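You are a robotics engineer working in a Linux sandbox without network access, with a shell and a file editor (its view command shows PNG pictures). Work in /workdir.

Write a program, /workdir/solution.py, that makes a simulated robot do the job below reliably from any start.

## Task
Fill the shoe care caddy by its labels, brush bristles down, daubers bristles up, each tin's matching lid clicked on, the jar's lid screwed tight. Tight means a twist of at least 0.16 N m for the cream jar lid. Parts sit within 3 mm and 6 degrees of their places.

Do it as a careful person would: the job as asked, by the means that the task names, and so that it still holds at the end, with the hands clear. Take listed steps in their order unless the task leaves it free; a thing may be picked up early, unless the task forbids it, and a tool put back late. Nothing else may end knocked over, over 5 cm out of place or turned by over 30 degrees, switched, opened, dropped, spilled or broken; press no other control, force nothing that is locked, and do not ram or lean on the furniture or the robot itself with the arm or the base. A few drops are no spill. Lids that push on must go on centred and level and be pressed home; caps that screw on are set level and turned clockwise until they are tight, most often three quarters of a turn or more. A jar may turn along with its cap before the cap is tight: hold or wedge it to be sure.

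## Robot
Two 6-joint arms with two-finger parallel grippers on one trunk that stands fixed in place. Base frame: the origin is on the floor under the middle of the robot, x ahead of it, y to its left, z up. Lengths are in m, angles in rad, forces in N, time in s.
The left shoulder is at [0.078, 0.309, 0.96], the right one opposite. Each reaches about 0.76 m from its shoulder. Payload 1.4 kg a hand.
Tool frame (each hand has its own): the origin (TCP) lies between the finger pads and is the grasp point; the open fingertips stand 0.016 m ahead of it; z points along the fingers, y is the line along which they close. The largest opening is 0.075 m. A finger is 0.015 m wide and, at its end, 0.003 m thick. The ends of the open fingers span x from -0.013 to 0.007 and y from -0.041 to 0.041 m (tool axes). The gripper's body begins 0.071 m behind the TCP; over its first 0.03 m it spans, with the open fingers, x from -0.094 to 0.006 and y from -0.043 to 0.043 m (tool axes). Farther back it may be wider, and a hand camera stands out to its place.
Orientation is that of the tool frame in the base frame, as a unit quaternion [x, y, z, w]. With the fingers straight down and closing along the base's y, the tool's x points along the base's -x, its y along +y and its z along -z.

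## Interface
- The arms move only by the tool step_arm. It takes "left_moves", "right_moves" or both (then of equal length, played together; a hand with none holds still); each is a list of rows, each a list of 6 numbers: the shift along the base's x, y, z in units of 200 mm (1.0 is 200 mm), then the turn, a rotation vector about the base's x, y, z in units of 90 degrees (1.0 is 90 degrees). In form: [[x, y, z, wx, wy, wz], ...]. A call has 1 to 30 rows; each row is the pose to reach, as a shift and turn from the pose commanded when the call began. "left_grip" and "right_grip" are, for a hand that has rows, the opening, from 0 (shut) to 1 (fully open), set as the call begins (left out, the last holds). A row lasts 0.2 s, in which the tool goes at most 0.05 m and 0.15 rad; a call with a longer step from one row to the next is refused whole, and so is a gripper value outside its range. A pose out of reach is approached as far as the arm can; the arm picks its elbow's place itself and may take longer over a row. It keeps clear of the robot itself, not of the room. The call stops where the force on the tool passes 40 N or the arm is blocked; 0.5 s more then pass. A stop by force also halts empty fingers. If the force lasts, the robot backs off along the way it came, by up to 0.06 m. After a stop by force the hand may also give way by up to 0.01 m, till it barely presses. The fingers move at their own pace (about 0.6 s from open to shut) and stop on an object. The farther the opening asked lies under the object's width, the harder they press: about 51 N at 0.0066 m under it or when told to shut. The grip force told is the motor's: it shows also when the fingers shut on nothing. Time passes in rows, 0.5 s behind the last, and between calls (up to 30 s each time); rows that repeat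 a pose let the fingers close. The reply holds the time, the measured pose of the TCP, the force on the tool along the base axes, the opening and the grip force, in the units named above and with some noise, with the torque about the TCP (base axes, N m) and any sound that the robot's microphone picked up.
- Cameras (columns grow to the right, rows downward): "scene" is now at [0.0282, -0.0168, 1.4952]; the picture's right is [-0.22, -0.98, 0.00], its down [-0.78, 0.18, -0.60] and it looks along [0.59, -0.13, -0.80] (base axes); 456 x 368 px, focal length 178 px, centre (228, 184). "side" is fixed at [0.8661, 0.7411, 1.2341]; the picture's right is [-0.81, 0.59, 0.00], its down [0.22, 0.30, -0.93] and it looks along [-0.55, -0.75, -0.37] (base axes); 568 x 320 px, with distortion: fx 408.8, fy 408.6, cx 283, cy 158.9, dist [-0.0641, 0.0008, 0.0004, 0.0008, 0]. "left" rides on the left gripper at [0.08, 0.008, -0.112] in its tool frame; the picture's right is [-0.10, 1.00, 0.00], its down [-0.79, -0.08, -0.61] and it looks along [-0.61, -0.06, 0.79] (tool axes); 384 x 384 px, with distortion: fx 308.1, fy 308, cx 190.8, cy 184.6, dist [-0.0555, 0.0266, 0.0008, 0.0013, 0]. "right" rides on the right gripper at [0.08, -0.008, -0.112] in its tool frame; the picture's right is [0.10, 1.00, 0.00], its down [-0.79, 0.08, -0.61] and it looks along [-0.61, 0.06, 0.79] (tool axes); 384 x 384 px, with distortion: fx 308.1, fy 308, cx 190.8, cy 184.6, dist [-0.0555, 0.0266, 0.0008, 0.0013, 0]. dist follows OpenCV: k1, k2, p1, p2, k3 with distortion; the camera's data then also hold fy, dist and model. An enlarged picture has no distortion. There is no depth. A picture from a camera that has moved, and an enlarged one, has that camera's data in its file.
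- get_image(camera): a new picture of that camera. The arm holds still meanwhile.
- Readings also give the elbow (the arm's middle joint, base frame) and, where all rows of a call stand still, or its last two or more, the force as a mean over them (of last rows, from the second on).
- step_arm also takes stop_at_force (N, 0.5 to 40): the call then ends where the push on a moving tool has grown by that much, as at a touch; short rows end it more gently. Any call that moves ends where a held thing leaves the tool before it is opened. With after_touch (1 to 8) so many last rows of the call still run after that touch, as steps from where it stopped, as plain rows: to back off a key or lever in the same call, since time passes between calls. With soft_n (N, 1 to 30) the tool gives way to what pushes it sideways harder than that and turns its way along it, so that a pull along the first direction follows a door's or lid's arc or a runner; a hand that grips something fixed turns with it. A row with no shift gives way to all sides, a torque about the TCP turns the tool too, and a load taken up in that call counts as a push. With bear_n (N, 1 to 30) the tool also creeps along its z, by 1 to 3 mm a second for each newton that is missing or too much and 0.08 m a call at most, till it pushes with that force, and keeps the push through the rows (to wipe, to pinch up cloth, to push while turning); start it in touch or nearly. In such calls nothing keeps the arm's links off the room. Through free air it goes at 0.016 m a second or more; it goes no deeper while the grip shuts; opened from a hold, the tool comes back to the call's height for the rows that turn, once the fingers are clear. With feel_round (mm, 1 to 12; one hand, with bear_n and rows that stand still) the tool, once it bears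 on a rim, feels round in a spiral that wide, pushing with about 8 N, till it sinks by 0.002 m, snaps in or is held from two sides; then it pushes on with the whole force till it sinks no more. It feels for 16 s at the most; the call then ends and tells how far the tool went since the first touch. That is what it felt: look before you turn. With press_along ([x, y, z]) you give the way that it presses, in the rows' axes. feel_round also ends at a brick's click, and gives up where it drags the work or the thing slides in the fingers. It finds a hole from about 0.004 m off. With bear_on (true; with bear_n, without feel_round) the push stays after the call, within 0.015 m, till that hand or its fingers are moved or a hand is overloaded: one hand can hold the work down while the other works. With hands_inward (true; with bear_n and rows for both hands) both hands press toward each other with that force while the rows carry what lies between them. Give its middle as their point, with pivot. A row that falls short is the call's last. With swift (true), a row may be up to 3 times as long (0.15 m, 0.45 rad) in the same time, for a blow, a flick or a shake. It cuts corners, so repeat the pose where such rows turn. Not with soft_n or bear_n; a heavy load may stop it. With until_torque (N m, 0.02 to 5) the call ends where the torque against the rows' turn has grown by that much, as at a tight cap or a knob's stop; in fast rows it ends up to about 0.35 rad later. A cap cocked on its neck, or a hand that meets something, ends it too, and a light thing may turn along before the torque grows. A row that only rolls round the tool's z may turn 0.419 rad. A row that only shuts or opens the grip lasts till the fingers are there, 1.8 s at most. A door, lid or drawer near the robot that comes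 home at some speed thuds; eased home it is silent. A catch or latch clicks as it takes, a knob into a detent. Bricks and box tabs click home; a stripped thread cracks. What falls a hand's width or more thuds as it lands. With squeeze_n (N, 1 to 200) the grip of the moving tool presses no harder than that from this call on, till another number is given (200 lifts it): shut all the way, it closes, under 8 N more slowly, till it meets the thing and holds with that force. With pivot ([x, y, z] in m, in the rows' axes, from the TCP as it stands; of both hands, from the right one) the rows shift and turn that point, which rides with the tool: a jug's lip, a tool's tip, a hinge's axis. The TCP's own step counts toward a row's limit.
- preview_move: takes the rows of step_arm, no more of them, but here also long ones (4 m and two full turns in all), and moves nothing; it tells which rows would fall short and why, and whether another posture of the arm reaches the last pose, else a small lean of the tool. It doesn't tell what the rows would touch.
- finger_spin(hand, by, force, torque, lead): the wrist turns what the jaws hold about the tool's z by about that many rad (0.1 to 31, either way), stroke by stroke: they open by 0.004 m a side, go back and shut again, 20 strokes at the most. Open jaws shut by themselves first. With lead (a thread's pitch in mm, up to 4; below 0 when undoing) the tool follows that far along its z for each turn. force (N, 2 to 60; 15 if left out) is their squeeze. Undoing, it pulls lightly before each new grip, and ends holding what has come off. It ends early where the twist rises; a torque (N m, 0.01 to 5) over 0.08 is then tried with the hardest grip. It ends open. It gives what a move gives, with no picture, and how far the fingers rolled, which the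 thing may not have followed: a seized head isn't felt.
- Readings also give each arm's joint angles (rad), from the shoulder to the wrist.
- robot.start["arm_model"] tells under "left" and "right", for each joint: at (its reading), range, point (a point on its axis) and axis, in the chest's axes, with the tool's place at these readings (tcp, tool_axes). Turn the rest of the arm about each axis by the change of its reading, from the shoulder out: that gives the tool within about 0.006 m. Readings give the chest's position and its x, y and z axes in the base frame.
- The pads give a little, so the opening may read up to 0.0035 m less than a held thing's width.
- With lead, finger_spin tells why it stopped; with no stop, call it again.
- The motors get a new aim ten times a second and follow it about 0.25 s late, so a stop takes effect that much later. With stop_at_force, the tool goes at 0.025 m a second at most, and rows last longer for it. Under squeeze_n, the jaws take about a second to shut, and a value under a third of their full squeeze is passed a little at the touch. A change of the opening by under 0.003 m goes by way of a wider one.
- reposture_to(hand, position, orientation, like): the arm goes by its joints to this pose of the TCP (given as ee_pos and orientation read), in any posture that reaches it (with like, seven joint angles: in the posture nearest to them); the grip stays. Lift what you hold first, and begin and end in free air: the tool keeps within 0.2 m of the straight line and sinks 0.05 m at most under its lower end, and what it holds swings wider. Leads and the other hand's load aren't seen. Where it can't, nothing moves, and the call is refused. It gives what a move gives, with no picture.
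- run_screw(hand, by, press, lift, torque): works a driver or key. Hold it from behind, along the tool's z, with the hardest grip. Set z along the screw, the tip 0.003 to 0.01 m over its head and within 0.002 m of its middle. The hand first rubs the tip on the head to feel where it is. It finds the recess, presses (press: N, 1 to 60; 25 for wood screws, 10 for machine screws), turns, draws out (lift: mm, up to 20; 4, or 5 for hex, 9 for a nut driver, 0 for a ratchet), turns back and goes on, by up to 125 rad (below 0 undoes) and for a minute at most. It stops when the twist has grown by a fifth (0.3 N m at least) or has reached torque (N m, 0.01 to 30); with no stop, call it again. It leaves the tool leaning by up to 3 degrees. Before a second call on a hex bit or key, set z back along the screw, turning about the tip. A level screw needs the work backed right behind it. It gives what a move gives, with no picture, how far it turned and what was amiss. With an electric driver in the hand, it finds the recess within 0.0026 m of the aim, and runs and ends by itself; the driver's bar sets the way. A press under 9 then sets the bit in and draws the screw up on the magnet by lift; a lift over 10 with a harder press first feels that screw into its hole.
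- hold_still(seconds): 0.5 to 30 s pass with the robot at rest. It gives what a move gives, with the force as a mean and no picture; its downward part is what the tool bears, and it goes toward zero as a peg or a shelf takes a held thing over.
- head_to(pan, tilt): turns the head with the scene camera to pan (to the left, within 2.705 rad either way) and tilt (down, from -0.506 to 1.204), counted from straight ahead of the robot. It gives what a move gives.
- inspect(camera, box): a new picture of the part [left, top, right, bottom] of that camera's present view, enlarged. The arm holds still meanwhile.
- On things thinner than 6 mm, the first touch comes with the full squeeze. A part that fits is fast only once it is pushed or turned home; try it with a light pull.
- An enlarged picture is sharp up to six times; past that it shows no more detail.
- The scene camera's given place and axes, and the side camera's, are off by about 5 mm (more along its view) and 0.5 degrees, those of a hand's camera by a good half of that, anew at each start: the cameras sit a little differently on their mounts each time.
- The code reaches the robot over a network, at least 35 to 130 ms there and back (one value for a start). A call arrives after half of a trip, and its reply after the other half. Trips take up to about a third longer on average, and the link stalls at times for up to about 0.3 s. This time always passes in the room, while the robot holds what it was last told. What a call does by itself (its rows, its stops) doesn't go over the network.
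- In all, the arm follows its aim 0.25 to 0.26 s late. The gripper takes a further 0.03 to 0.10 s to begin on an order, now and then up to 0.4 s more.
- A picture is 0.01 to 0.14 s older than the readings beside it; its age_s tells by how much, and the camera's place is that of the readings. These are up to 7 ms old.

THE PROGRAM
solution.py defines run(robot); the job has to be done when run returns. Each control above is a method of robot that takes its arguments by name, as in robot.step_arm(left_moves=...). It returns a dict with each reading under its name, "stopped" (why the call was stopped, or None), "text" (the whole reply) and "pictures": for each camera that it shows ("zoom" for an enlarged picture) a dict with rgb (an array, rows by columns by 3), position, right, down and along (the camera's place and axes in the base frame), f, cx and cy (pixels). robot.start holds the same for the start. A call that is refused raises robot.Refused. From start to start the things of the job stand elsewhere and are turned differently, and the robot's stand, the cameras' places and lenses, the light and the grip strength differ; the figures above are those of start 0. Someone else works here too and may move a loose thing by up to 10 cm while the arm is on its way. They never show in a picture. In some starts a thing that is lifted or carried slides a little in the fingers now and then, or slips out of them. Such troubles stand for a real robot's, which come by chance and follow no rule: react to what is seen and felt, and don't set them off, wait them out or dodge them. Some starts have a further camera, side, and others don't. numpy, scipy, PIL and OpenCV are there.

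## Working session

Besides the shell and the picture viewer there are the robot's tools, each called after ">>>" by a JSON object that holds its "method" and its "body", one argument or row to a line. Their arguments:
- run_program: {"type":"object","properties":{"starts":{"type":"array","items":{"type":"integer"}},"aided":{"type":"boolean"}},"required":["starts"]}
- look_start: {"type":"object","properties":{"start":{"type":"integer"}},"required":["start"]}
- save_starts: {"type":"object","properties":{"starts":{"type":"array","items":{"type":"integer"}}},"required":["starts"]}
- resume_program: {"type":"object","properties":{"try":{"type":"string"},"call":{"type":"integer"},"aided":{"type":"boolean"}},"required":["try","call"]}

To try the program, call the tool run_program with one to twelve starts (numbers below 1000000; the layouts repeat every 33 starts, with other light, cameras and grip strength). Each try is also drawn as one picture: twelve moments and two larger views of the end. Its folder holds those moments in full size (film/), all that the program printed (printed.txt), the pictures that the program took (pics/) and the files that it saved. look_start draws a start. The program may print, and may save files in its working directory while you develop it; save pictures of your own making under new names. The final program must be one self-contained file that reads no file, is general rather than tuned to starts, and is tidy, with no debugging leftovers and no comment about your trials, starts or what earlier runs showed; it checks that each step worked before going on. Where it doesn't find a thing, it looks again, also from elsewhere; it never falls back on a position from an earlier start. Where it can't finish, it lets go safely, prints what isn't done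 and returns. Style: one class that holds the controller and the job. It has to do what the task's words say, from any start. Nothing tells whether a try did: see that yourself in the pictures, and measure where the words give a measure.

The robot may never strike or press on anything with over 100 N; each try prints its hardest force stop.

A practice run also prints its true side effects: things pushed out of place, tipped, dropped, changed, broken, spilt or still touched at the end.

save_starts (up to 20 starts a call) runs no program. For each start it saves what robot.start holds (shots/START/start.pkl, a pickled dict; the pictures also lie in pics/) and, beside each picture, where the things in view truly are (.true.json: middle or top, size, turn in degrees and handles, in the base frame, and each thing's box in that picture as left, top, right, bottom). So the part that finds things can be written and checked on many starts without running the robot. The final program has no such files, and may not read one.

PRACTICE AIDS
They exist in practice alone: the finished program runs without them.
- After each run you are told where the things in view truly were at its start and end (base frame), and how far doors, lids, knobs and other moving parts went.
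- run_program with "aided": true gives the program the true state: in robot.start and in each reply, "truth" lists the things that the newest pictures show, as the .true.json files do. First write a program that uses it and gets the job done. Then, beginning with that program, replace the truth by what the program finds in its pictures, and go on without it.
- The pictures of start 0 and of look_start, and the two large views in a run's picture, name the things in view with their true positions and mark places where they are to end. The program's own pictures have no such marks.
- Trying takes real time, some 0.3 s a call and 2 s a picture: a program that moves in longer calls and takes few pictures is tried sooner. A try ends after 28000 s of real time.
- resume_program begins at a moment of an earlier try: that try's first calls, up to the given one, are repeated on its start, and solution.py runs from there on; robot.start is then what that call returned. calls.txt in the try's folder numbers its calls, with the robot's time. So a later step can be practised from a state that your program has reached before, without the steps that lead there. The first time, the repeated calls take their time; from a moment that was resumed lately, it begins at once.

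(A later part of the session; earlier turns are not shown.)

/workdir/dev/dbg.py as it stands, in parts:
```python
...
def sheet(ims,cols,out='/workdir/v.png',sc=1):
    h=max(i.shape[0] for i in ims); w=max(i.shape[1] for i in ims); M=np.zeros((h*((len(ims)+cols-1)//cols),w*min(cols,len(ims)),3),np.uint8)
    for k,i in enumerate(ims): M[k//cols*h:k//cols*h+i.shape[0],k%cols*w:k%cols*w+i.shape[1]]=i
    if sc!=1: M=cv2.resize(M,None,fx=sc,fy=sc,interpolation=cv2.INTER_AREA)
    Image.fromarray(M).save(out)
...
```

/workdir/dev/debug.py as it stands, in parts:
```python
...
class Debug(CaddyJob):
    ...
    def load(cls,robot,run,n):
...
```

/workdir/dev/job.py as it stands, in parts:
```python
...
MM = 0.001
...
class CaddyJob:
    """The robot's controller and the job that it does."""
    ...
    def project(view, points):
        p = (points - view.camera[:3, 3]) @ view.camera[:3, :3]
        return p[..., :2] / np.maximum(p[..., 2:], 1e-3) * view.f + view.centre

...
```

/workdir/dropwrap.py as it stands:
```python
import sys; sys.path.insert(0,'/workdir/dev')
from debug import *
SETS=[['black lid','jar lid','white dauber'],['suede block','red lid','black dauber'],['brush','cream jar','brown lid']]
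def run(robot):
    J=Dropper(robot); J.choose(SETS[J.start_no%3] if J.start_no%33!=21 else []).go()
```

>>> {"method": "run_program", "body": {
  "starts": [21,2,3,4,8,10,11,12,22,26,28],
  "aided": true
}}

```text
start 21: the program ran to its end; ended at 1098 s after 629 calls; force stops 0; side effects: none; picture: runs/049_start21/film.png
truly, at the start (base frame, m): black wax tin middle [0.236, 0.129, 0.775], turned -48.0 degrees; brown wax tin middle [0.361, 0.19, 0.775], turned 73.0 degrees; red wax tin middle [0.44, 0.155, 0.775], turned -90.0 degrees; shoe cream jar middle [0.45, 0.245, 0.787], turned -90.0 degrees; horsehair brush middle [0.365, -0.377, 0.779], turned -85.0 degrees; suede block middle [0.536, -0.099, 0.763], turned -122.0 degrees; black dauber middle [0.419, 0.091, 0.811], turned -75.0 degrees; white dauber middle [0.33, 0.09, 0.811], turned -90.0 degrees; black wax lid middle [0.445, -0.335, 0.769], turned -90.0 degrees; brown wax lid middle [0.228, -0.335, 0.768], turned 43.0 degrees; red wax lid middle [0.313, -0.524, 0.765], turned -69.0 degrees; cream jar lid middle [0.229, 0.329, 0.764], turned -47.0 degrees; shoe care caddy middle [0.385, -0.1, 0.782], turned -90.0 degrees; shoe care work board middle [0.365, -0.1, 0.768], turned -90.0 degrees; lower side post middle [0.634, 0.092, 0.832], turned -88.0 degrees; loose side post middle [0.661, -0.055, 0.926], turned -112.0 degrees
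truly, at the end (base frame, m): black wax tin middle [0.349, 0.011, 0.785], turned 162.0 degrees; brown wax tin middle [0.35, -0.063, 0.785], turned 27.0 degrees; red wax tin middle [0.349, -0.137, 0.785], turned -40.0 degrees; shoe cream jar middle [0.349, -0.21, 0.797], turned 151.0 degrees; horsehair brush middle [0.449, -0.018, 0.789], turned 90.0 degrees; suede block middle [0.449, -0.121, 0.788], turned 90.0 degrees; black dauber middle [0.451, -0.174, 0.821], turned -104.0 degrees; white dauber middle [0.451, -0.224, 0.821], turned -166.0 degrees; black wax lid middle [0.349, 0.011, 0.794], turned -1.0 degrees; brown wax lid middle [0.35, -0.063, 0.794], turned 101.0 degrees; red wax lid middle [0.349, -0.137, 0.794], turned 50.0 degrees; cream jar lid middle [0.349, -0.21, 0.819], turned 48.0 degrees
truly, parts that move: spray trigger turns from 0 (shut) to 20 (open) degrees: -0 at the start, -0 to -0 on the way, -0 at the end
The caddy is filled and all lids are on.

start 2: the program ran to its end; ended at 1057 s after 597 calls; force stops 0; side effects: none; picture: runs/049_start2/film.png
truly, at the start (base frame, m): black wax tin middle [0.346, 0.057, 0.775], turned 103.0 degrees; brown wax tin middle [0.465, 0.195, 0.775], turned -90.0 degrees; red wax tin middle [0.54, 0.105, 0.775], turned -90.0 degrees; shoe cream jar middle [0.541, 0.245, 0.787], turned -85.0 degrees; horsehair brush middle [0.552, -0.496, 0.779], turned -110.0 degrees; suede block middle [0.319, -0.165, 0.774], turned 42.0 degrees; black dauber middle [0.495, 0.04, 0.811], turned -90.0 degrees; white dauber middle [0.43, 0.04, 0.811], turned -90.0 degrees; black wax lid middle [0.528, -0.379, 0.769], turned -45.0 degrees; brown wax lid middle [0.335, -0.388, 0.769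], turned -7.0 degrees; red wax lid middle [0.414, -0.54, 0.769], turned 67.0 degrees; cream jar lid middle [0.326, 0.203, 0.767], turned -68.0 degrees; shoe care work board middle [0.465, -0.15, 0.768], turned -90.0 degrees; shoe care caddy middle [0.485, -0.15, 0.782], turned -90.0 degrees
truly, at the end (base frame, m): black wax tin middle [0.448, -0.039, 0.785], turned 31.0 degrees; brown wax tin middle [0.45, -0.113, 0.785], turned -124.0 degrees; red wax tin middle [0.449, -0.188, 0.785], turned -153.0 degrees; shoe cream jar middle [0.449, -0.26, 0.797], turned -129.0 degrees; horsehair brush middle [0.548, -0.069, 0.789], turned -90.0 degrees; suede block middle [0.549, -0.171, 0.788], turned -90.0 degrees; black dauber middle [0.551, -0.224, 0.821], turned -120.0 degrees; white dauber middle [0.551, -0.273, 0.821], turned -122.0 degrees; black wax lid middle [0.448, -0.039, 0.794], turned 31.0 degrees; brown wax lid middle [0.45, -0.113, 0.794], turned 136.0 degrees; red wax lid middle [0.449, -0.188, 0.794], turned 111.0 degrees; cream jar lid middle [0.449, -0.26, 0.819], turned -15.0 degrees
truly, parts that move: spray trigger turns from 0 (shut) to 20 (open) degrees: -0 at the start, -0 to -0 on the way, -0 at the end
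The caddy is filled and all lids are on.

start 3: the program ran to its end; ended at 2806 s after 1489 calls; force stops 0; side effects: none; picture: runs/049_start3/film.png
truly, at the start (base frame, m): black wax tin middle [0.316, 0.099, 0.775], turned -11.0 degrees; brown wax tin middle [0.364, 0.274, 0.771], turned 45.0 degrees; red wax tin middle [0.426, 0.119, 0.775], turned 89.0 degrees; shoe cream jar middle [0.448, 0.233, 0.787], turned -59.0 degrees; horsehair brush middle [0.438, -0.499, 0.779], turned -72.0 degrees; suede block middle [0.255, -0.542, 0.778], turned 139.0 degrees; black dauber middle [0.395, 0.04, 0.811], turned -90.0 degrees; white dauber middle [0.282, 0.033, 0.811], turned 179.0 degrees; black wax lid middle [0.445, -0.385, 0.769], turned -90.0 degrees; brown wax lid middle [0.219, -0.32, 0.765], turned -163.0 degrees; red wax lid middle [0.345, -0.496, 0.769], turned 35.0 degrees; cream jar lid middle [0.241, 0.271, 0.764], turned -61.0 degrees; shoe care caddy middle [0.385, -0.15, 0.782], turned -90.0 degrees; shoe care work board middle [0.365, -0.15, 0.768], turned -90.0 degrees; loose side post middle [0.661, -0.105, 0.926], turned -112.0 degrees; lower side post middle [0.641, -0.2, 0.832], turned -88.0 degrees
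truly, at the end (base frame, m): black wax tin middle [0.351, -0.039, 0.785], turned -78.0 degrees; brown wax tin middle [0.35, -0.113, 0.785], turned -180.0 degrees; red wax tin middle [0.35, -0.187, 0.785], turned 51.0 degrees; shoe cream jar middle [0.35, -0.26, 0.797], turned -115.0 degrees; horsehair brush middle [0.451, -0.068, 0.789], turned 90.0 degrees; suede block middle [0.45, -0.171, 0.788], turned -90.0 degrees; black dauber middle [0.452, -0.224, 0.821], turned -122.0 degrees; white dauber middle [0.386, -0.067, 0.805], turned -45.0 degrees; black wax lid middle [0.349, -0.035, 0.806], turned -108.0 degrees; brown wax lid middle [0.35, -0.113, 0.794], turned -119.0 degrees; red wax lid middle [0.35, -0.187, 0.794], turned 95.0 degrees; cream jar lid middle [0.35, -0.26, 0.819], turned -47.0 degrees; spray trigger middle [0.622, -0.562, 0.948], turned to -0.0 degrees (shut 0.0, open 20.0)
truly, parts that move: spray trigger turns from 0 (shut) to 20 (open) degrees: -0 at the start, -0 to -0 on the way, -0 at the end
Not done: black lid, white dauber.

start 4: the program ran to its end; ended at 823 s after 462 calls; force stops 0; side effects: none; picture: runs/049_start4/film.png
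truly, at the start (base frame, m): black wax tin middle [0.305, 0.21, 0.775], turned 3.0 degrees; brown wax tin middle [0.396, 0.312, 0.775], turned 2.0 degrees; red wax tin middle [0.478, 0.209, 0.775], turned 100.0 degrees; shoe cream jar middle [0.5, 0.295, 0.787], turned -90.0 degrees; horsehair brush middle [0.447, -0.432, 0.779], turned 57.0 degrees; suede block middle [0.407, -0.315, 0.778], turned -164.0 degrees; black dauber middle [0.445, 0.14, 0.811], turned -90.0 degrees; white dauber middle [0.38, 0.14, 0.811], turned -90.0 degrees; black wax lid middle [0.495, -0.285, 0.769], turned -90.0 degrees; brown wax lid middle [0.268, -0.25, 0.765], turned 71.0 degrees; red wax lid middle [0.278, -0.369, 0.768], turned -102.0 degrees; cream jar lid middle [0.31, 0.355, 0.769], turned -104.0 degrees; spray trigger middle [0.672, -0.462, 0.948], turned to -0.0 degrees (shut 0.0, open 20.0); shoe cleaner spray bottle middle [0.646, -0.464, 0.872], turned -174.0 degrees; shoe care caddy middle [0.435, -0.05, 0.782], turned -90.0 degrees
truly, at the end (base frame, m): black wax tin middle [0.399, 0.062, 0.785], turned -40.0 degrees; brown wax tin middle [0.399, -0.012, 0.785], turned -41.0 degrees; red wax tin middle [0.4, -0.087, 0.785], turned 35.0 degrees; shoe cream jar middle [0.399, -0.16, 0.797], turned 140.0 degrees; horsehair brush middle [0.499, 0.034, 0.789], turned 90.0 degrees; suede block middle [0.499, -0.138, 0.82], turned -134.0 degrees; black dauber middle [0.442, 0.072, 0.797], turned -14.0 degrees; white dauber middle [0.38, 0.14, 0.811], turned -90.0 degrees; black wax lid middle [0.399, 0.062, 0.794], turned 119.0 degrees; brown wax lid middle [0.399, -0.012, 0.794], turned 25.0 degrees; red wax lid middle [0.4, -0.087, 0.794], turned -35.0 degrees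; cream jar lid middle [0.399, -0.16, 0.819], turned -101.0 degrees; measuring jug middle [0.1, -0.88, 0.872], turned 110.0 degrees
truly, parts that move: spray trigger turns from 0 (shut) to 20 (open) degrees: -0 at the start, -0 to -0 on the way, -0 at the end
Not done: suede block, black dauber, white dauber.

start 8: the program ran to its end; ended at 1052 s after 587 calls; force stops 0; side effects: none; picture: runs/049_start8/film.png
truly, at the start (base frame, m): black wax tin middle [0.362, 0.155, 0.775], turned -120.0 degrees; brown wax tin middle [0.411, 0.286, 0.775], turned -163.0 degrees; red wax tin middle [0.469, 0.165, 0.775], turned 19.0 degrees; shoe cream jar middle [0.492, 0.334, 0.781], turned 151.0 degrees; horsehair brush middle [0.502, -0.485, 0.779], turned 79.0 degrees; suede block middle [0.26, -0.099, 0.772], turned -158.0 degrees; black dauber middle [0.445, 0.09, 0.811], turned -90.0 degrees; white dauber middle [0.337, 0.09, 0.811], turned -81.0 degrees; black wax lid middle [0.495, -0.335, 0.769], turned -90.0 degrees; brown wax lid middle [0.278, -0.39, 0.768], turned 36.0 degrees; red wax lid middle [0.363, -0.516, 0.767], turned -129.0 degrees; cream jar lid middle [0.317, 0.274, 0.769], turned -91.0 degrees; shoe care caddy middle [0.435, -0.1, 0.782], turned -90.0 degrees; shoe care work board middle [0.415, -0.1, 0.768], turned -90.0 degrees; lower side post middle [0.684, 0.092, 0.832], turned -88.0 degrees; lower side post middle [0.691, -0.15, 0.832], turned -88.0 degrees
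truly, at the end (base frame, m): black wax tin middle [0.399, 0.01, 0.785], turned -179.0 degrees; brown wax tin middle [0.398, -0.064, 0.785], turned 168.0 degrees; red wax tin middle [0.399, -0.137, 0.785], turned -22.0 degrees; shoe cream jar middle [0.399, -0.211, 0.797], turned -73.0 degrees; horsehair brush middle [0.501, -0.018, 0.789], turned -90.0 degrees; suede block middle [0.5, -0.122, 0.788], turned -90.0 degrees; black dauber middle [0.501, -0.175, 0.821], turned -122.0 degrees; white dauber middle [0.501, -0.224, 0.821], turned -171.0 degrees; black wax lid middle [0.399, 0.01, 0.794], turned -26.0 degrees; brown wax lid middle [0.398, -0.064, 0.794], turned 101.0 degrees; red wax lid middle [0.399, -0.137, 0.794], turned -4.0 degrees; cream jar lid middle [0.399, -0.211, 0.819], turned -71.0 degrees
truly, parts that move: spray trigger turns from 0 (shut) to 20 (open) degrees: -0 at the start, -0 to -0 on the way, -0 at the end
The caddy is filled and all lids are on.

start 10: the program ran to its end; ended at 1442 s after 678 calls; force stops 0; side effects: none; picture: runs/049_start10/film.png
truly, at the start (base frame, m): black wax tin middle [0.233, 0.175, 0.775], turned 49.0 degrees; brown wax tin middle [0.335, 0.377, 0.77], turned 22.0 degrees; red wax tin middle [0.422, 0.226, 0.775], turned -155.0 degrees; shoe cream jar middle [0.425, 0.385, 0.776], turned 94.0 degrees; horsehair brush middle [0.433, -0.387, 0.779], turned -46.0 degrees; suede block middle [0.518, -0.043, 0.767], turned 170.0 degrees; black dauber middle [0.373, 0.116, 0.811], turned -113.0 degrees; white dauber middle [0.33, 0.14, 0.811], turned -90.0 degrees; black wax lid middle [0.43, -0.258, 0.769], turned -67.0 degrees; brown wax lid middle [0.222, -0.232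, 0.766], turned 71.0 degrees; red wax lid middle [0.266, -0.376, 0.769], turned -128.0 degrees; cream jar lid middle [0.28, 0.295, 0.769], turned -90.0 degrees; spray trigger middle [0.622, -0.462, 0.948], turned to -0.0 degrees (shut 0.0, open 20.0); shoe cleaner spray bottle middle [0.596, -0.464, 0.872], turned -174.0 degrees; lower side post middle [0.634, 0.142, 0.832], turned -88.0 degrees; shoe care work board middle [0.365, -0.05, 0.768], turned -90.0 degrees
truly, at the end (base frame, m): black wax tin middle [0.349, 0.06, 0.785], turned -118.0 degrees; brown wax tin middle [0.349, -0.014, 0.785], turned -113.0 degrees; red wax tin middle [0.348, -0.087, 0.785], turned -124.0 degrees; shoe cream jar middle [0.349, -0.162, 0.797], turned 69.0 degrees; horsehair brush middle [0.45, 0.034, 0.789], turned 90.0 degrees; suede block middle [0.44, -0.068, 0.801], turned 81.0 degrees; black dauber middle [0.523, -0.079, 0.765], turned -22.0 degrees; white dauber middle [0.451, -0.175, 0.821], turned -104.0 degrees; black wax lid middle [0.349, 0.06, 0.794], turned 24.0 degrees; brown wax lid middle [0.349, -0.014, 0.794], turned 101.0 degrees; red wax lid middle [0.348, -0.087, 0.794], turned -39.0 degrees; cream jar lid middle [0.349, -0.162, 0.819], turned -59.0 degrees; spray trigger middle [0.622, -0.462, 0.948], turned to -0.0 degrees (shut 0.0, open 20.0)
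truly, parts that move: spray trigger turns from 0 (shut) to 20 (open) degrees: -0 at the start, -0 to -0 on the way, -0 at the end
Not done: suede block, black dauber.

start 11: the program ran to its end; ended at 1006 s after 564 calls; force stops 0; side effects: none; picture: runs/049_start11/film.png
truly, at the start (base frame, m): black wax tin middle [0.299, 0.123, 0.775], turned -50.0 degrees; brown wax tin middle [0.42, 0.294, 0.775], turned -1.0 degrees; red wax tin middle [0.492, 0.19, 0.775], turned -158.0 degrees; shoe cream jar middle [0.49, 0.286, 0.787], turned 21.0 degrees; horsehair brush middle [0.48, -0.415, 0.779], turned 0.0 degrees; suede block middle [0.419, -0.348, 0.778], turned 110.0 degrees; black dauber middle [0.445, 0.09, 0.811], turned -90.0 degrees; white dauber middle [0.38, 0.09, 0.811], turned -90.0 degrees; black wax lid middle [0.495, -0.335, 0.769], turned -90.0 degrees; brown wax lid middle [0.309, -0.309, 0.769], turned -72.0 degrees; red wax lid middle [0.334, -0.455, 0.769], turned 120.0 degrees; cream jar lid middle [0.274, 0.255, 0.766], turned -133.0 degrees; shoe care caddy middle [0.435, -0.1, 0.782], turned -90.0 degrees; shoe care work board middle [0.415, -0.1, 0.768], turned -90.0 degrees; loose side post middle [0.711, -0.055, 0.926], turned -112.0 degrees; lower side post middle [0.684, 0.092, 0.832], turned -88.0 degrees
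truly, at the end (base frame, m): black wax tin middle [0.398, 0.011, 0.785], turned 9.0 degrees; brown wax tin middle [0.4, -0.063, 0.785], turned -46.0 degrees; red wax tin middle [0.399, -0.137, 0.785], turned 153.0 degrees; shoe cream jar middle [0.398, -0.211, 0.797], turned -93.0 degrees; horsehair brush middle [0.497, -0.406, 0.78], turned 12.0 degrees; suede block middle [0.499, -0.121, 0.788], turned -90.0 degrees; black dauber middle [0.501, -0.174, 0.821], turned -121.0 degrees; white dauber middle [0.501, -0.224, 0.821], turned -166.0 degrees; black wax lid middle [0.398, 0.011, 0.794], turned 0.0 degrees; brown wax lid middle [0.4, -0.063, 0.794], turned 80.0 degrees; red wax lid middle [0.399, -0.137, 0.794], turned -166.0 degrees; cream jar lid middle [0.398, -0.211, 0.819], turned -73.0 degrees
truly, parts that move: spray trigger turns from 0 (shut) to 20 (open) degrees: -0 at the start, -0 to -0 on the way, -0 at the end
Not done: brush.

start 12: the program ran to its end; ended at 1648 s after 940 calls; force stops 0; side effects: none; picture: runs/049_start12/film.png
truly, at the start (base frame, m): black wax tin middle [0.403, 0.222, 0.775], turned -24.0 degrees; brown wax tin middle [0.471, 0.344, 0.764], turned 15.0 degrees; red wax tin middle [0.54, 0.155, 0.775], turned -90.0 degrees; shoe cream jar middle [0.55, 0.245, 0.787], turned -90.0 degrees; horsehair brush middle [0.53, -0.415, 0.779], turned 0.0 degrees; suede block middle [0.501, -0.494, 0.778], turned 180.0 degrees; black dauber middle [0.459, 0.138, 0.811], turned 64.0 degrees; white dauber middle [0.43, 0.09, 0.811], turned -90.0 degrees; black wax lid middle [0.545, -0.335, 0.769], turned -90.0 degrees; brown wax lid middle [0.329, -0.242, 0.768], turned -87.0 degrees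; red wax lid middle [0.378, -0.421, 0.769], turned -72.0 degrees; cream jar lid middle [0.32, 0.319, 0.764], turned -112.0 degrees; shoe care caddy middle [0.485, -0.1, 0.782], turned -90.0 degrees; shoe care work board middle [0.465, -0.1, 0.768], turned -90.0 degrees
truly, at the end (base frame, m): black wax tin middle [0.45, 0.01, 0.785], turned 115.0 degrees; brown wax tin middle [0.449, -0.063, 0.785], turned 4.0 degrees; red wax tin middle [0.449, -0.137, 0.785], turned -135.0 degrees; shoe cream jar middle [0.449, -0.211, 0.797], turned 171.0 degrees; horsehair brush middle [0.551, -0.017, 0.789], turned 90.0 degrees; suede block middle [0.549, -0.121, 0.788], turned -90.0 degrees; black dauber middle [0.551, -0.174, 0.821], turned 34.0 degrees; white dauber middle [0.552, -0.224, 0.821], turned 180.0 degrees; black wax lid middle [0.505, -0.065, 0.803], turned -61.0 degrees; brown wax lid middle [0.449, -0.063, 0.794], turned 21.0 degrees; red wax lid middle [0.449, -0.137, 0.794], turned -25.0 degrees; cream jar lid middle [0.449, -0.211, 0.819], turned -117.0 degrees
truly, parts that move: spray trigger turns from 0 (shut) to 20 (open) degrees: -0 at the start, -0 to -0 on the way, -0 at the end
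Not done: black lid.

start 22: the program ran to its end; ended at 1191 s after 689 calls; force stops 0; side effects: none; picture: runs/049_start22/film.png
truly, at the start (base frame, m): black wax tin middle [0.317, 0.123, 0.77], turned 110.0 degrees; brown wax tin middle [0.506, 0.28, 0.77], turned 151.0 degrees; red wax tin middle [0.54, 0.105, 0.775], turned -90.0 degrees; shoe cream jar middle [0.55, 0.195, 0.787], turned -90.0 degrees; horsehair brush middle [0.53, -0.465, 0.779], turned 0.0 degrees; suede block middle [0.311, -0.229, 0.772], turned 32.0 degrees; black dauber middle [0.524, 0.032, 0.811], turned -167.0 degrees; white dauber middle [0.417, 0.082, 0.811], turned 33.0 degrees; black wax lid middle [0.545, -0.385, 0.769], turned -90.0 degrees; brown wax lid middle [0.322, -0.398, 0.766], turned -88.0 degrees; red wax lid middle [0.461, -0.551, 0.769], turned 138.0 degrees; cream jar lid middle [0.338, 0.274, 0.764], turned 166.0 degrees; shoe care work board middle [0.465, -0.15, 0.768], turned -90.0 degrees; shoe care caddy middle [0.485, -0.15, 0.782], turned -90.0 degrees
truly, at the end (base frame, m): black wax tin middle [0.449, -0.04, 0.785], turned -68.0 degrees; brown wax tin middle [0.45, -0.113, 0.785], turned 14.0 degrees; red wax tin middle [0.448, -0.188, 0.785], turned -120.0 degrees; shoe cream jar middle [0.449, -0.261, 0.797], turned -176.0 degrees; horsehair brush middle [0.551, -0.066, 0.789], turned 90.0 degrees; suede block middle [0.55, -0.171, 0.788], turned 90.0 degrees; black dauber middle [0.551, -0.224, 0.821], turned 56.0 degrees; white dauber middle [0.552, -0.274, 0.821], turned -12.0 degrees; black wax lid middle [0.449, -0.04, 0.794], turned 30.0 degrees; brown wax lid middle [0.45, -0.113, 0.794], turned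 -84.0 degrees; red wax lid middle [0.448, -0.188, 0.794], turned -132.0 degrees; cream jar lid middle [0.449, -0.261, 0.819], turned -101.0 degrees
truly, parts that move: spray trigger turns from 0 (shut) to 20 (open) degrees: -0 at the start, -0 to -0 on the way, -0 at the end
The caddy is filled and all lids are on.

start 26: the program ran to its end; ended at 1516 s after 595 calls; force stops 0; side effects: none; picture: runs/049_start26/film.png
truly, at the start (base frame, m): black wax tin middle [0.447, 0.11, 0.775], turned -155.0 degrees; brown wax tin middle [0.509, 0.295, 0.764], turned 77.0 degrees; red wax tin middle [0.535, 0.124, 0.775], turned -55.0 degrees; shoe cream jar middle [0.528, 0.216, 0.787], turned -100.0 degrees; horsehair brush middle [0.53, -0.465, 0.779], turned 0.0 degrees; suede block middle [0.341, -0.257, 0.778], turned -95.0 degrees; black dauber middle [0.495, 0.04, 0.811], turned -90.0 degrees; white dauber middle [0.43, 0.04, 0.811], turned -90.0 degrees; black wax lid middle [0.545, -0.385, 0.769], turned -90.0 degrees; brown wax lid middle [0.388, -0.37, 0.769], turned 20.0 degrees; red wax lid middle [0.421, -0.547, 0.769], turned -61.0 degrees; cream jar lid middle [0.391, 0.238, 0.769], turned 92.0 degrees; shoe care work board middle [0.465, -0.15, 0.768], turned -90.0 degrees; shoe care caddy middle [0.485, -0.15, 0.782], turned -90.0 degrees; lower side post middle [0.734, 0.042, 0.832], turned -88.0 degrees
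truly, at the end (base frame, m): black wax tin middle [0.447, -0.04, 0.785], turned 123.0 degrees; brown wax tin middle [0.448, -0.114, 0.785], turned 56.0 degrees; red wax tin middle [0.449, -0.187, 0.785], turned -98.0 degrees; shoe cream jar middle [0.552, -0.107, 0.804], turned -116.0 degrees; horsehair brush middle [0.632, -0.163, 0.769], turned -72.0 degrees; suede block middle [0.548, -0.171, 0.788], turned 90.0 degrees; black dauber middle [0.551, -0.224, 0.821], turned -120.0 degrees; white dauber middle [0.551, -0.274, 0.821], turned -121.0 degrees; black wax lid middle [0.447, -0.04, 0.794], turned -170.0 degrees; brown wax lid middle [0.448, -0.114, 0.794], turned 124.0 degrees; red wax lid middle [0.449, -0.187, 0.794], turned -31.0 degrees; cream jar lid middle [0.391, 0.238, 0.769], turned 92.0 degrees
truly, parts that move: spray trigger turns from 0 (shut) to 20 (open) degrees: -0 at the start, -0 to -0 on the way, -0 at the end
Not done: brush, cream jar, jar lid.

start 28: the program ran to its end; ended at 3096 s after 1633 calls; force stops 0; side effects: none; picture: runs/049_start28/film.png
truly, at the start (base frame, m): black wax tin middle [0.216, 0.187, 0.77], turned -126.0 degrees; brown wax tin middle [0.323, 0.386, 0.764], turned 101.0 degrees; red wax tin middle [0.44, 0.205, 0.775], turned -90.0 degrees; shoe cream jar middle [0.436, 0.268, 0.787], turned 93.0 degrees; horsehair brush middle [0.432, -0.394, 0.779], turned 4.0 degrees; suede block middle [0.246, -0.374, 0.778], turned 40.0 degrees; black dauber middle [0.395, 0.14, 0.811], turned -90.0 degrees; white dauber middle [0.292, 0.131, 0.811], turned -83.0 degrees; black wax lid middle [0.454, -0.292, 0.769], turned 167.0 degrees; brown wax lid middle [0.221, -0.209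, 0.765], turned 167.0 degrees; red wax lid middle [0.317, -0.363, 0.769], turned 165.0 degrees; cream jar lid middle [0.228, 0.275, 0.768], turned -5.0 degrees; spray trigger middle [0.622, -0.462, 0.948], turned to -0.0 degrees (shut 0.0, open 20.0); lower side post middle [0.634, 0.142, 0.832], turned -88.0 degrees; shoe care work board middle [0.365, -0.05, 0.768], turned -90.0 degrees; shoe cleaner spray bottle middle [0.596, -0.464, 0.872], turned -174.0 degrees
truly, at the end (base frame, m): black wax tin middle [0.35, 0.06, 0.785], turned -68.0 degrees; brown wax tin middle [0.35, -0.013, 0.785], turned -32.0 degrees; red wax tin middle [0.35, -0.087, 0.785], turned 168.0 degrees; shoe cream jar middle [0.35, -0.161, 0.797], turned -40.0 degrees; horsehair brush middle [0.451, 0.033, 0.789], turned 90.0 degrees; suede block middle [0.45, -0.072, 0.788], turned 90.0 degrees; black dauber middle [0.439, -0.125, 0.814], turned -180.0 degrees; white dauber middle [0.452, -0.174, 0.821], turned 65.0 degrees; black wax lid middle [0.35, 0.06, 0.794], turned -119.0 degrees; brown wax lid middle [0.218, -0.209, 0.765], turned 168.0 degrees; red wax lid middle [0.319, -0.281, 0.769], turned -85.0 degrees; cream jar lid middle [0.35, -0.161, 0.819], turned 55.0 degrees; spray trigger middle [0.622, -0.462, 0.948], turned to -0.0 degrees (shut 0.0, open 20.0)
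truly, parts that move: spray trigger turns from 0 (shut) to 20 (open) degrees: -0 at the start, -0 to -0 on the way, -0 at the end
Not done: brown lid, red lid, black dauber.
```

```bash
cd /workdir
for s in 2 3 4 8 10 11 12 22 26 28; do echo "== $s"; grep -A12 FORCED runs/049_start$s/log.txt | grep -E -e FORCED -e 'found v' -e 'FOUND' | sed -E 's/^ *([0-9]+) +[0-9.]+ +/\1 /' | cut -c1-135; done
```

```text
== 2
88 FORCED drop brush (77.6 -19.7 99.2 t0.4)
94 found v24 brush m 1.40 (87.3 -92.8 42.0 t1.4) true [ 87. -93.  60.] t0 y-98.0 est-true [-0.1  0.1  0.5]
247 FORCED drop brown lid (-49.5 -113.4 53.0 t0.8)
254 FOUND! v47 brown lid m 1.37 (-74.2 -168.3 4.9 t26.0) true [ -79. -168.   19.] t27 y1.0 est-true [ 4.  -3.4 -7.4]
383 FORCED drop cream jar (-20.6 -92.8 107.7 t0.3)
390 found v65 suede block m 1.43 (63.7 -20.3 10.1 t1.5) true [ 64. -21.  27.] t0 y-90.0 est-true [-0.5  0.3  0.1]
390 found v65 cream jar m 1.02 (18.7 -19.5 27.1 t1.1) true [ 18. -19.  53.] t0 y-134.0 est-true [ 0.3 -0.2  0.1]
== 3
168 FORCED drop black lid (59.8 -101.5 89.5 t0.4)
175 FOUND! v35 black lid m 1.62 (77.1 -208.0 -0.1 t0.3) true [  76. -207.    8.] t180 y71.0 est-true [ 1.1 -1.  -0.6]
492 FORCED drop jar lid (-102.8 380.0 54.9 t18.7)
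500 found v82 jar lid m 1.65 (-117.8 398.4 -0.0 t0.4) true [-118.  398.    8.] t0 y-49.0 est-true [ 0.2  0.5 -0. ]
652 FORCED drop white dauber (52.8 -44.6 129.2 t0.5)
658 FOUND! v99 white dauber none (0.73) 
== 4
50 FORCED drop suede block (67.1 -51.5 76.6 t0.6)
58 FOUND! v18 suede block m 1.41 (89.9 -103.7 7.9 t0.4) true [ 64. -96.  59.] t0 y-110.0 est-true [ 25.9  -7.6 -34.1]
266 FORCED drop red lid (-114.4 -293.2 46.5 t18.6)
273 found v52 red lid m 1.73 (-140.2 -309.9 -0.2 t0.7) true [-140. -310.    8.] t0 y-95.0 est-true [-0.1  0.  -0.7]
455 FORCED drop black dauber (49.9 109.2 58.1 t0.5)
462 FOUND! v74 black dauber m 0.91 (-54.0 190.7 0.0 t1.0) true [  7. 122.  36.] t86 y-14.0 est-true [-61.8  68.3  13. ]
== 8
90 FORCED drop brush (39.9 -159.0 176.7 t10.2)
96 found v23 brush m 1.52 (34.3 -211.6 13.1 t12.4) true [  33. -209.   30.] t12 y146.0 est-true [-1.6  0.1  1.2]
96 FOUND! v23 black lid m 0.92 (-69.7 256.0 -0.2 t0.4) true [  70. -240.    8.] t0 y-86.0 est-true [-139.7  496.1   -0.7]
246 FORCED drop brown lid (-98.2 -259.2 70.0 t20.2)
253 found v44 brown lid m 1.70 (-128.4 -282.2 -0.0 t0.3) true [-128. -282.    8.] t0 y39.0 est-true [-0.4 -0.3 -0.5]
361 FORCED drop cream jar (49.4 91.0 96.5 t25.4)
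368 found v61 cream jar m 1.15 (61.7 176.4 -0.1 t0.7) true [ 62. 176.  26.] t0 y57.0 est-true [-0.7  0.4 -0.1]
== 10
47 FORCED drop suede block (68.7 -15.1 68.6 t3.1)
55 FOUND! v13 suede block m 1.26 (97.0 -6.8 0.1 t1.0) true [78. -5. 44.] t0 y115.0 est-true [ 19.   -2.1 -26.9]
55 found v13 black tin m 1.39 (-152.4 225.9 0.3 t1.5) true [-152.  225.   14.] t0 y49.0 est-true [-0.3  0.6 -0.2]
55 found v13 cream jar m 1.38 (40.6 436.2 -11.2 t1.8) true [ 40. 435.  15.] t0 y94.0 est-true [ 0.2  0.6 -0.2]
364 FORCED drop red lid (-88.6 -307.6 68.4 t0.6)
371 found v65 red tin m 1.49 (-37.1 -36.0 10.2 t1.6) true [-36. -36.  24.] t0 y-123.0 est-true [-0.7 -0.1 -0.4]
371 found v65 red lid m 1.76 (-116.1 -328.2 -0.2 t1.0) true [-116. -328.    8.] t0 y-128.0 est-true [-0.  -0.3 -0.7]
371 found v65 cream jar m 1.38 (41.6 437.4 -12.9 t2.1) true [ 40. 435.  15.] t0 y94.0 est-true [ 1.1  1.6 -2. ]
566 FORCED drop black dauber (66.1 -17.3 70.3 t0.3)
573 FOUND! v88 black dauber m 1.14 (115.3 -71.3 -3.8 t86.4) true [138. -29.   4.] t94 y-22.0 est-true [ 4.  -1.3 -4.7]
== 11
105 FORCED drop brush (67.7 -197.6 174.5 t1.0)
111 found v25 brush m 1.23 (59.6 -288.0 16.2 t84.1) true [  62. -306.   19.] t87 y12.0 est-true [ 1.3  0.  -0.9]
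231 FORCED drop brown lid (-50.5 -124.0 55.0 t1.0)
238 FOUND! v43 brown lid m 1.38 (-69.9 -168.5 5.1 t27.3) true [ -74. -169.   20.] t28 y-57.0 est-true [ 3.8 -2.9 -8.2]
349 FORCED drop cream jar (74.3 345.5 80.7 t0.6)
355 found v60 cream jar m 1.18 (49.2 386.9 -0.1 t1.0) true [ 49. 386.  26.] t0 y21.0 est-true [ 0.   0.5 -0.1]
== 12
173 FORCED drop black lid (-21.9 95.1 91.8 t0.4)
181 FOUND! v36 black lid m 1.24 (-37.1 111.0 22.6 t4.8) true [13. 38. 35.] t0 y-67.0 est-true [-49.4  73.   -4.9]
430 FORCED drop jar lid (-89.8 311.9 150.7 t11.5)
436 found v71 jar lid m 1.67 (-108.0 354.3 0.0 t0.2) true [-108.  354.    8.] t0 y-106.0 est-true [0.  0.3 0. ]
594 FORCED drop white dauber (-35.1 139.0 135.0 t1.8)
601 FOUND! v89 white dauber m 0.93 (-52.8 191.3 7.1 t86.3) true [-30. 231.  24.] t104 y-1.0 est-true [  6.   -0.1 -13.7]
== 22
51 FORCED drop suede block (58.2 -20.2 45.1 t2.0)
58 found v19 suede block m 1.28 (45.8 -13.9 39.6 t89.8) true [61. -9. 40.] t90 y-72.0 est-true [ 1.   0.1 -0.4]
367 FORCED drop red lid (-2.7 -357.3 66.1 t0.3)
374 found v62 red lid m 1.78 (-21.8 -402.4 -0.1 t0.4) true [ -22. -402.    8.] t0 y138.0 est-true [ 0.3 -0.5 -0.6]
561 FORCED drop black dauber (72.5 66.8 90.6 t0.5)
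568 found v83 black dauber m 1.11 (48.9 154.2 6.9 t86.1) true [ 53. 204.  11.] t86 y175.0 est-true [-0.2 -1.1 -0.8]
== 26
86 FORCED drop brush (49.0 46.3 170.3 t0.9)
92 FOUND! v24 brush none (0.88) 
258 FORCED drop brown lid (-58.4 -201.7 68.1 t0.2)
265 FOUND! v49 brush m 1.20 (-22.7 187.6 0.2 t2.0) true [124.   4.  38.] t136 y-32.0 est-true [-147.4  183.6  -19.3]
265 found v49 brown lid m 1.77 (-81.9 -246.0 -0.1 t0.6) true [ -82. -246.    8.] t0 y32.0 est-true [ 0.2 -0.1 -0.6]
416 FORCED drop cream jar (36.2 -2.5 124.6 t2.0)
422 FOUND! v68 brush m 1.26 (-22.1 188.3 -0.4 t2.6) true [147. -13.   8.] t87 y-72.0 est-true [-169.9  201.    10.1]
422 FOUND! v68 cream jar none (0.73) 
== 28
41 FORCED drop suede block (2.7 -126.6 64.9 t10.5)
48 found v13 suede block m 1.56 (-0.2 -183.9 17.8 t89.7) true [   1. -201.   18.] t90 y-93.0 est-true [-0.   0.2 -0.1]
226 FORCED drop red lid (-25.5 -68.3 65.4 t0.2)
234 found v44 brown tin m 1.42 (-37.2 37.8 10.2 t1.4) true [-36.  38.  24.] t0 y-32.0 est-true [-0.9 -0.2 -0.4]
234 FOUND! v44 red lid m 1.09 (-49.9 -108.3 48.9 t89.6) true [ -38. -111.   38.] t90 y-89.0 est-true [-4.4  3.  10.9]
313 FORCED drop black dauber (65.1 -72.8 57.5 t0.5)
320 found v56 brown tin m 1.42 (-37.3 37.7 10.1 t1.5) true [-36.  38.  24.] t0 y-32.0 est-true [-1.  -0.3 -0.4]
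320 FOUND! v56 red lid none (0.66) 
320 found v56 black dauber m 0.90 (65.8 -26.3 49.2 t86.3) true [ 52. -75.  53.] t87 y-171.0 est-true [ 1.7  1.3 -0.7]
```

```bash
cd /workdir/dev && cat > t37.py <<'E'
from dbg import *
# t37.py run:view ... -> crops of the caddy region with the estimated outlines
ims=[]
for a in sys.argv[1:]:
    r,k=a.split(':'); d=pickle.load(open(glob.glob(f'/workdir/runs/{r}/views/{int(k):03d}.pkl')[0],'rb')); v=d['view']
    px=CaddyJob.project(v,np.array([[-110,260,0],[200,260,80],[200,-220,80],[-110,-220,0]])*MM)
    x0,y0=np.maximum(px.min(0),0).astype(int); x1,y1=px.max(0).astype(int)
    im=np.ascontiguousarray(v.image[y0:y1,x0:x1]); im=cv2.resize(im,(620,int(620*im.shape[0]/im.shape[1])),interpolation=cv2.INTER_CUBIC)
    cv2.putText(im,a,(5,18),0,.6,(255,0,0),2); ims.append(im)
sheet(ims,3)
E
python t37.py 049_start3:99 049_start4:74 049_start10:88 049_start12:36 049_start26:24 049_start26:68 049_start28:56 049_start2:47 049_start3:35
```

```text
(no output)
```

```bash
cd /workdir && cat src/c_vision.py
```

```text
    # ------------------------------------------------------------ pictures

    @staticmethod
    def view_of(picture, camera):
        """A picture with the pose of its camera."""
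        return Record(image=picture['rgb'].astype(np.float32), camera=camera, f=picture['f'],
                      centre=np.array([picture['cx'], picture['cy']]) - 0.5, gain=np.ones(3), hand=None)

    @staticmethod
    def project(view, points):
        p = (points - view.camera[:3, 3]) @ view.camera[:3, :3]
        return p[..., :2] / np.maximum(p[..., 2:], 1e-3) * view.f + view.centre

    @staticmethod
    def sample(image, pixels):
        flat = pixels.reshape(-1, 2).astype(np.float32)
        grid = np.resize(flat, (len(flat) // 512 + 1, 512, 2))
        values = cv2.remap(image, grid, None, cv2.INTER_LINEAR, borderMode=cv2.BORDER_REPLICATE)
        return values.reshape(-1, *image.shape[2:])[:len(flat)].reshape(pixels.shape[:-1] + image.shape[2:])

    @staticmethod
    def framed(view, pixels, margin=3):
        return ((pixels > margin) & (pixels < np.array(view.image.shape[1::-1]) - 1 - margin)).all(-1)

    @staticmethod
    def likeness(colours, paints, side):
        """How well balanced colours fit the paints with these indices, on faces that are so far upright (0 to 1)."""
        def hue(c):
            c = c + 0.08 * c.sum(-1, keepdims=True) + 6
            return np.log(c[..., ::2] / c[..., 1:2])

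        side = np.asarray(side, float)
        seen, wanted = hue(colours) - side[..., None] * SIDE_HUE, hue(TYPICAL[paints])
        share = np.clip((seen * wanted).sum(-1) / ((wanted ** 2).sum(-1) + 1e-6), 0.8 - 0.15 * side, 1.2)
        miss = norm(seen - share[..., None] * wanted) / (0.06 + 0.06 * side + 0.12 * norm(wanted))
        shade = (colours.sum(-1) + 1) / TYPICAL[paints].sum(-1) / (1 - side * (1 - SIDE_SHADE))
        off = np.log(np.clip(shade, DARKEST[paints] + 1e-6, BRIGHTEST[paints]) / shade) / 0.2
        return np.where(np.asarray(paints) > 0, np.exp(-0.5 * (miss ** 2 + off ** 2)), 1.0)

    def any_likeness(self, colours, paints):
        return np.maximum(self.likeness(colours, paints, 0), self.likeness(colours, paints, 1))

    def visible(self, view, points, solids=(), fixtures=True):
        """Which points the view shows, past the gripper, the caddy and the given (shape, pose) solids."""
        pixels = self.project(view, points)
        shown = self.framed(view, pixels)
        if view.hand:
            cover = self.sample(view.hand.mask, pixels)
            outside = abs(apply(inv(view.hand.tool), points)[:, 1]) > view.hand.opening / 2 - 0.5 * MM
            shown &= (cover < 1.5) & ~((cover > 0) & outside)
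        steps = np.array([1.5, 3, 5, 8, 12, 17, 23, 30, 39, 50, 63, 78, 96, 118]) * MM
        rays = points[shown, None] + unit(view.camera[:3, 3] - points[shown])[:, None] * steps[:, None]
        depth = box_distance(rays, FIXTURES) if fixtures else np.ones(rays.shape[:2])
        for shape, T in solids:
            depth = np.minimum(depth, shape_distance(shape, T, rays))
        shown[shown] = depth.min(1, initial=1.0) > -0.25 * MM
        return shown

    def edge_candidates(self, view, edges, axes, spread, reach):
        """The steps in colour across each expected edge, and how a motion about the axes shifts that edge."""
        pixels = self.project(view, edges.points)
        along = unit(self.project(view, edges.points + 1e-4 * edges.tangents) - pixels)
        across = along[:, ::-1] * [1, -1]
        across *= np.sign(((self.project(view, edges.points + 1e-4 * edges.outward) - pixels) * across)
                          .sum(1))[:, None]
        nudges = axes @ pose(*np.split(spread.T * 0.01, 2, 1)) @ inv(axes)
        jacobian = ((self.project(view, apply(nudges, edges.points)) - pixels) * across).sum(-1).T * 100
        width = np.clip(reach * np.median(norm(jacobian)), 3.5, 90)
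        pitch = 0.5 if width < 12 else 1.0
        offsets = np.arange(-round(width / pitch) - 8, round(width / pitch) + 9) * pitch
        line = pixels[:, None] + offsets[:, None] * across[:, None]
        profile = sum(self.sample(view.image, line + k * along[:, None]) for k in (-1, 0, 1)) * view.gain / 3
        n = round(1 / pitch)
        step = np.roll(profile, -n, 1) - np.roll(profile, n, 1)
        size = norm(step)
        before, after = np.roll(size, 1, 1), np.roll(size, -1, 1)
        peak = (size >= before) & (size > after) & (size > 7) & (abs(offsets) <= width) & self.framed(view, line)
        contrast = size / (norm(profile) + 60)
        strength = np.where(peak, contrast / (contrast + 0.12), 0)
        row = np.arange(len(pixels))[:, None]
        best = np.argsort(-strength, 1)[:, :10]
        place = offsets + 0.5 * pitch * (after - before) / np.maximum(2 * size - before - after, 1e-6)

        inner, outer = edges.paints[:, :1], edges.paints[:, 1:]
        agrees = (unit(step[row, best]) * unit(TYPICAL[outer] - TYPICAL[inner])).sum(-1)
        fits_in = self.any_likeness(profile[row, np.maximum(best - 3 * n, 0)], inner)
        beyond = profile[row, np.minimum(best + 3 * n, len(offsets) - 1)]
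        fits_out = np.where(outer > 0, self.any_likeness(beyond, outer), 1 - self.any_likeness(beyond, inner))
        polarity = np.where(outer > 0, np.clip(agrees * 2, 0, 1), 1.0)
        polarity = np.where(inner == PAINTS.index('pocket'), np.maximum(polarity, 0.5), polarity)
        strength = strength[row, best] * (0.25 + 0.75 * fits_in) * (0.5 + 0.5 * fits_out) * polarity
        return Record(jacobian=jacobian, places=place[row, best], strength=strength, width=np.full(len(pixels), width))

    def align(self, views, edges_in, axes, spread):
        """Finds the small motion about the axes that lays expected edges on those in the pictures.

        edges_in(view, motion) gives the visible edges after a motion; spread is a root of the motion's
        covariance. The result holds the motion, its six numbers, their covariance and the share of edges met.
        """
        x = np.zeros(6)
        fit = Record(motion=np.eye(4), step=x, covariance=spread @ spread.T, support=0.0, count=0)
        for reach, tries in ((2.5, 48), (0.8, 16), (0.0, 1), (0.0, 1)):
            seen = [(view, edges_in(view, fit.motion)) for view in views]
            seen = [self.edge_candidates(view, edges, axes, spread, reach)
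                    for view, edges in seen if len(edges.points)]
            if not seen:
                break
            found = joined(seen)
            J, n = found.jacobian, len(found.width)
            worth = min(1.0, 40 / n)
            steps = self.random.normal(size=(tries, 6)) * reach / 2.2 * (np.arange(tries) > 0)[:, None]
            widest = max(found.width.max() / 6, 1.0)
            for scale in np.geomspace(widest, max(widest / 3, 0.6), 7):
                miss = found.places - (steps @ J.T)[..., None]
                pull = found.strength * np.exp(-0.5 * (miss / scale) ** 2)
                total = pull.sum(-1)
                weight = pull / (total[..., None] + 0.15) * worth / (0.6 * scale) ** 2
                information = (J.T * weight.sum(-1)[:, None]) @ J
                push = (weight * miss).sum(-1) @ J - (x + steps)
                steps += np.linalg.solve(information + np.eye(6), push[..., None])[..., 0]
            best = np.argmax(worth * np.log1p(total / 0.15).sum(1) - 0.5 * ((x + steps) ** 2).sum(1))
            x = x + steps[best]
            fit = Record(motion=axes @ pose(*np.split(spread @ x, 2)) @ inv(axes), step=spread @ x,
                         covariance=spread @ np.linalg.solve(information[best] + np.eye(6), spread.T),
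                         support=float(np.mean(total[best] / (total[best] + 0.15))), count=n)
        return fit

    def fit_shape(self, views, shape, T, sigma, axes=None, others=(), fixtures=True):
        """Refines the pose of a solid; sigma (mm, degrees) is about the axes, or else about its middle."""
        def edges_in(view, motion):
            edges = outline(shape, motion @ T, view.camera[:3, 3])
            return picked(edges, self.visible(view, edges.points, [(shape, motion @ T), *others], fixtures))

        if axes is None:
            axes = pose(middle(shape, T))
        spread = np.diag(np.array(sigma) * np.repeat([MM, DEG], 3))
        if shape.round:
            own = axes[:3, :3].T @ T[:3, 2]
            spread[3:] -= np.outer(own, own) @ spread[3:]
        fit = self.align(views, edges_in, axes, spread)
        fit.pose = fit.motion @ T
        return fit

    def colour_fit(self, view, shape, T, others=()):
        """How well the solid's paints show where expected, less how far they spill past its outline."""
        eye = view.camera[:3, 3]
        solids = [(shape, T), *others]
        points = apply(T, shape.skin.points)
        normals = shape.skin.normals @ T[:3, :3].T
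        facing = (normals * unit(eye - points)).sum(1)
        shown = (facing > 0.15) & self.visible(view, points, solids)
        edges = outline(shape, T, eye)
        edges = picked(edges, (edges.paints[:, 1] == 0) & self.visible(view, edges.points, solids))
        if shown.sum() < 12 or len(edges.points) < 6:
            return 0.0
        paints = shape.skin.paints[shown]
        fits = self.likeness(self.sample(view.image, self.project(view, points[shown])) * view.gain, paints,
                             np.clip(1.2 - 1.4 * normals[shown, 2], 0, 1))
        weight = TRUST[paints] * facing[shown] / np.sqrt(np.bincount(paints, facing[shown])[paints])
        beyond = self.sample(view.image, self.project(view, edges.points + 4 * MM * unit(edges.outward)))
        spill = self.likeness(beyond * view.gain, edges.paints[:, 0], 0)
        return float(np.average(fits, weights=weight) - 0.4 * spill.mean())

    def print_fit(self, view, T, others=()):
        """How well the block's print shows on its top, and on no other face."""
        score = 0.0
        for index, face in enumerate(T @ BLOCK_FACES):
            line, blank = (apply(face, np.array([(x, y, 0) for x in range(-12, 13) for y in ys]) * MM)
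                           for ys in ((-2, -1, 0, 1, 2), (-7.5, 7.5)))
            if (face[:3, 2] @ unit(view.camera[:3, 3] - face[:3, 3]) > 0.2
                    and self.visible(view, np.vstack([line, blank]), others).mean() > 0.9):
                dark, light = (self.sample(view.image, self.project(view, p)).mean() for p in (line, blank))
                ink = np.clip((0.96 - dark / light) / 0.1, 0, 1)
                score += ink - 0.6 if index == 0 else -ink
        return score

    def balance(self, view, gain):
        """Scales the view's colours so that the board has its own; keeps the given gain if it is out of sight."""
        grid = np.mgrid[BOARD[0] + 0.01:BOARD[1]:0.012, BOARD[2] + 0.01:BOARD[3]:0.012, :1].reshape(3, -1).T
        grid = grid[(ground_height(grid) < MM) & self.visible(view, grid)]
        red, green, blue = colours = self.sample(view.image, self.project(view, grid)).T
        board = (green > red) & (green < 1.35 * red) & (green > 1.08 * blue) & (green < 1.7 * blue) & (green > 60)
        view.gain = TYPICAL[PAINTS.index('board')] / np.median(colours[:, board], 1) if board.sum() > 12 else gain

    def label_contrast(self, view, motions):
        """How much brighter than their surroundings the labels look after each motion of the caddy."""
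        light = np.log(cv2.GaussianBlur(view.image[..., 2], (0, 0), 1.5) + 15)
        labels = picked(LABELS, slice(None, None, 3))
        inside, outside = (self.project(view, apply(motions, labels.points + step * MM * labels.outward))
                           for step in (-3.5, 4.5))
        contrast = np.clip(self.sample(light, inside) - self.sample(light, outside), -0.5, 0.7)
        shown = self.framed(view, inside) & self.framed(view, outside)
        return (contrast * shown).sum(-1)

    def fit_landmarks(self, view, axes, spread, guess=np.eye(4)):
        """The motion from where the view expects the caddy and the board to where it shows them."""
        def edges_in(seen_from, motion):
            edges = carried(motion @ guess, marks)
            return picked(edges, self.framed(seen_from, self.project(seen_from, edges.points)))

        from_guess = Record(**{**vars(view), 'camera': inv(guess) @ view.camera})
        marks = picked(LANDMARKS, self.visible(from_guess, LANDMARKS.points, self.solids()))
        fit = self.align([view], edges_in, axes, spread)
        fit.motion = fit.motion @ guess
        return fit
```

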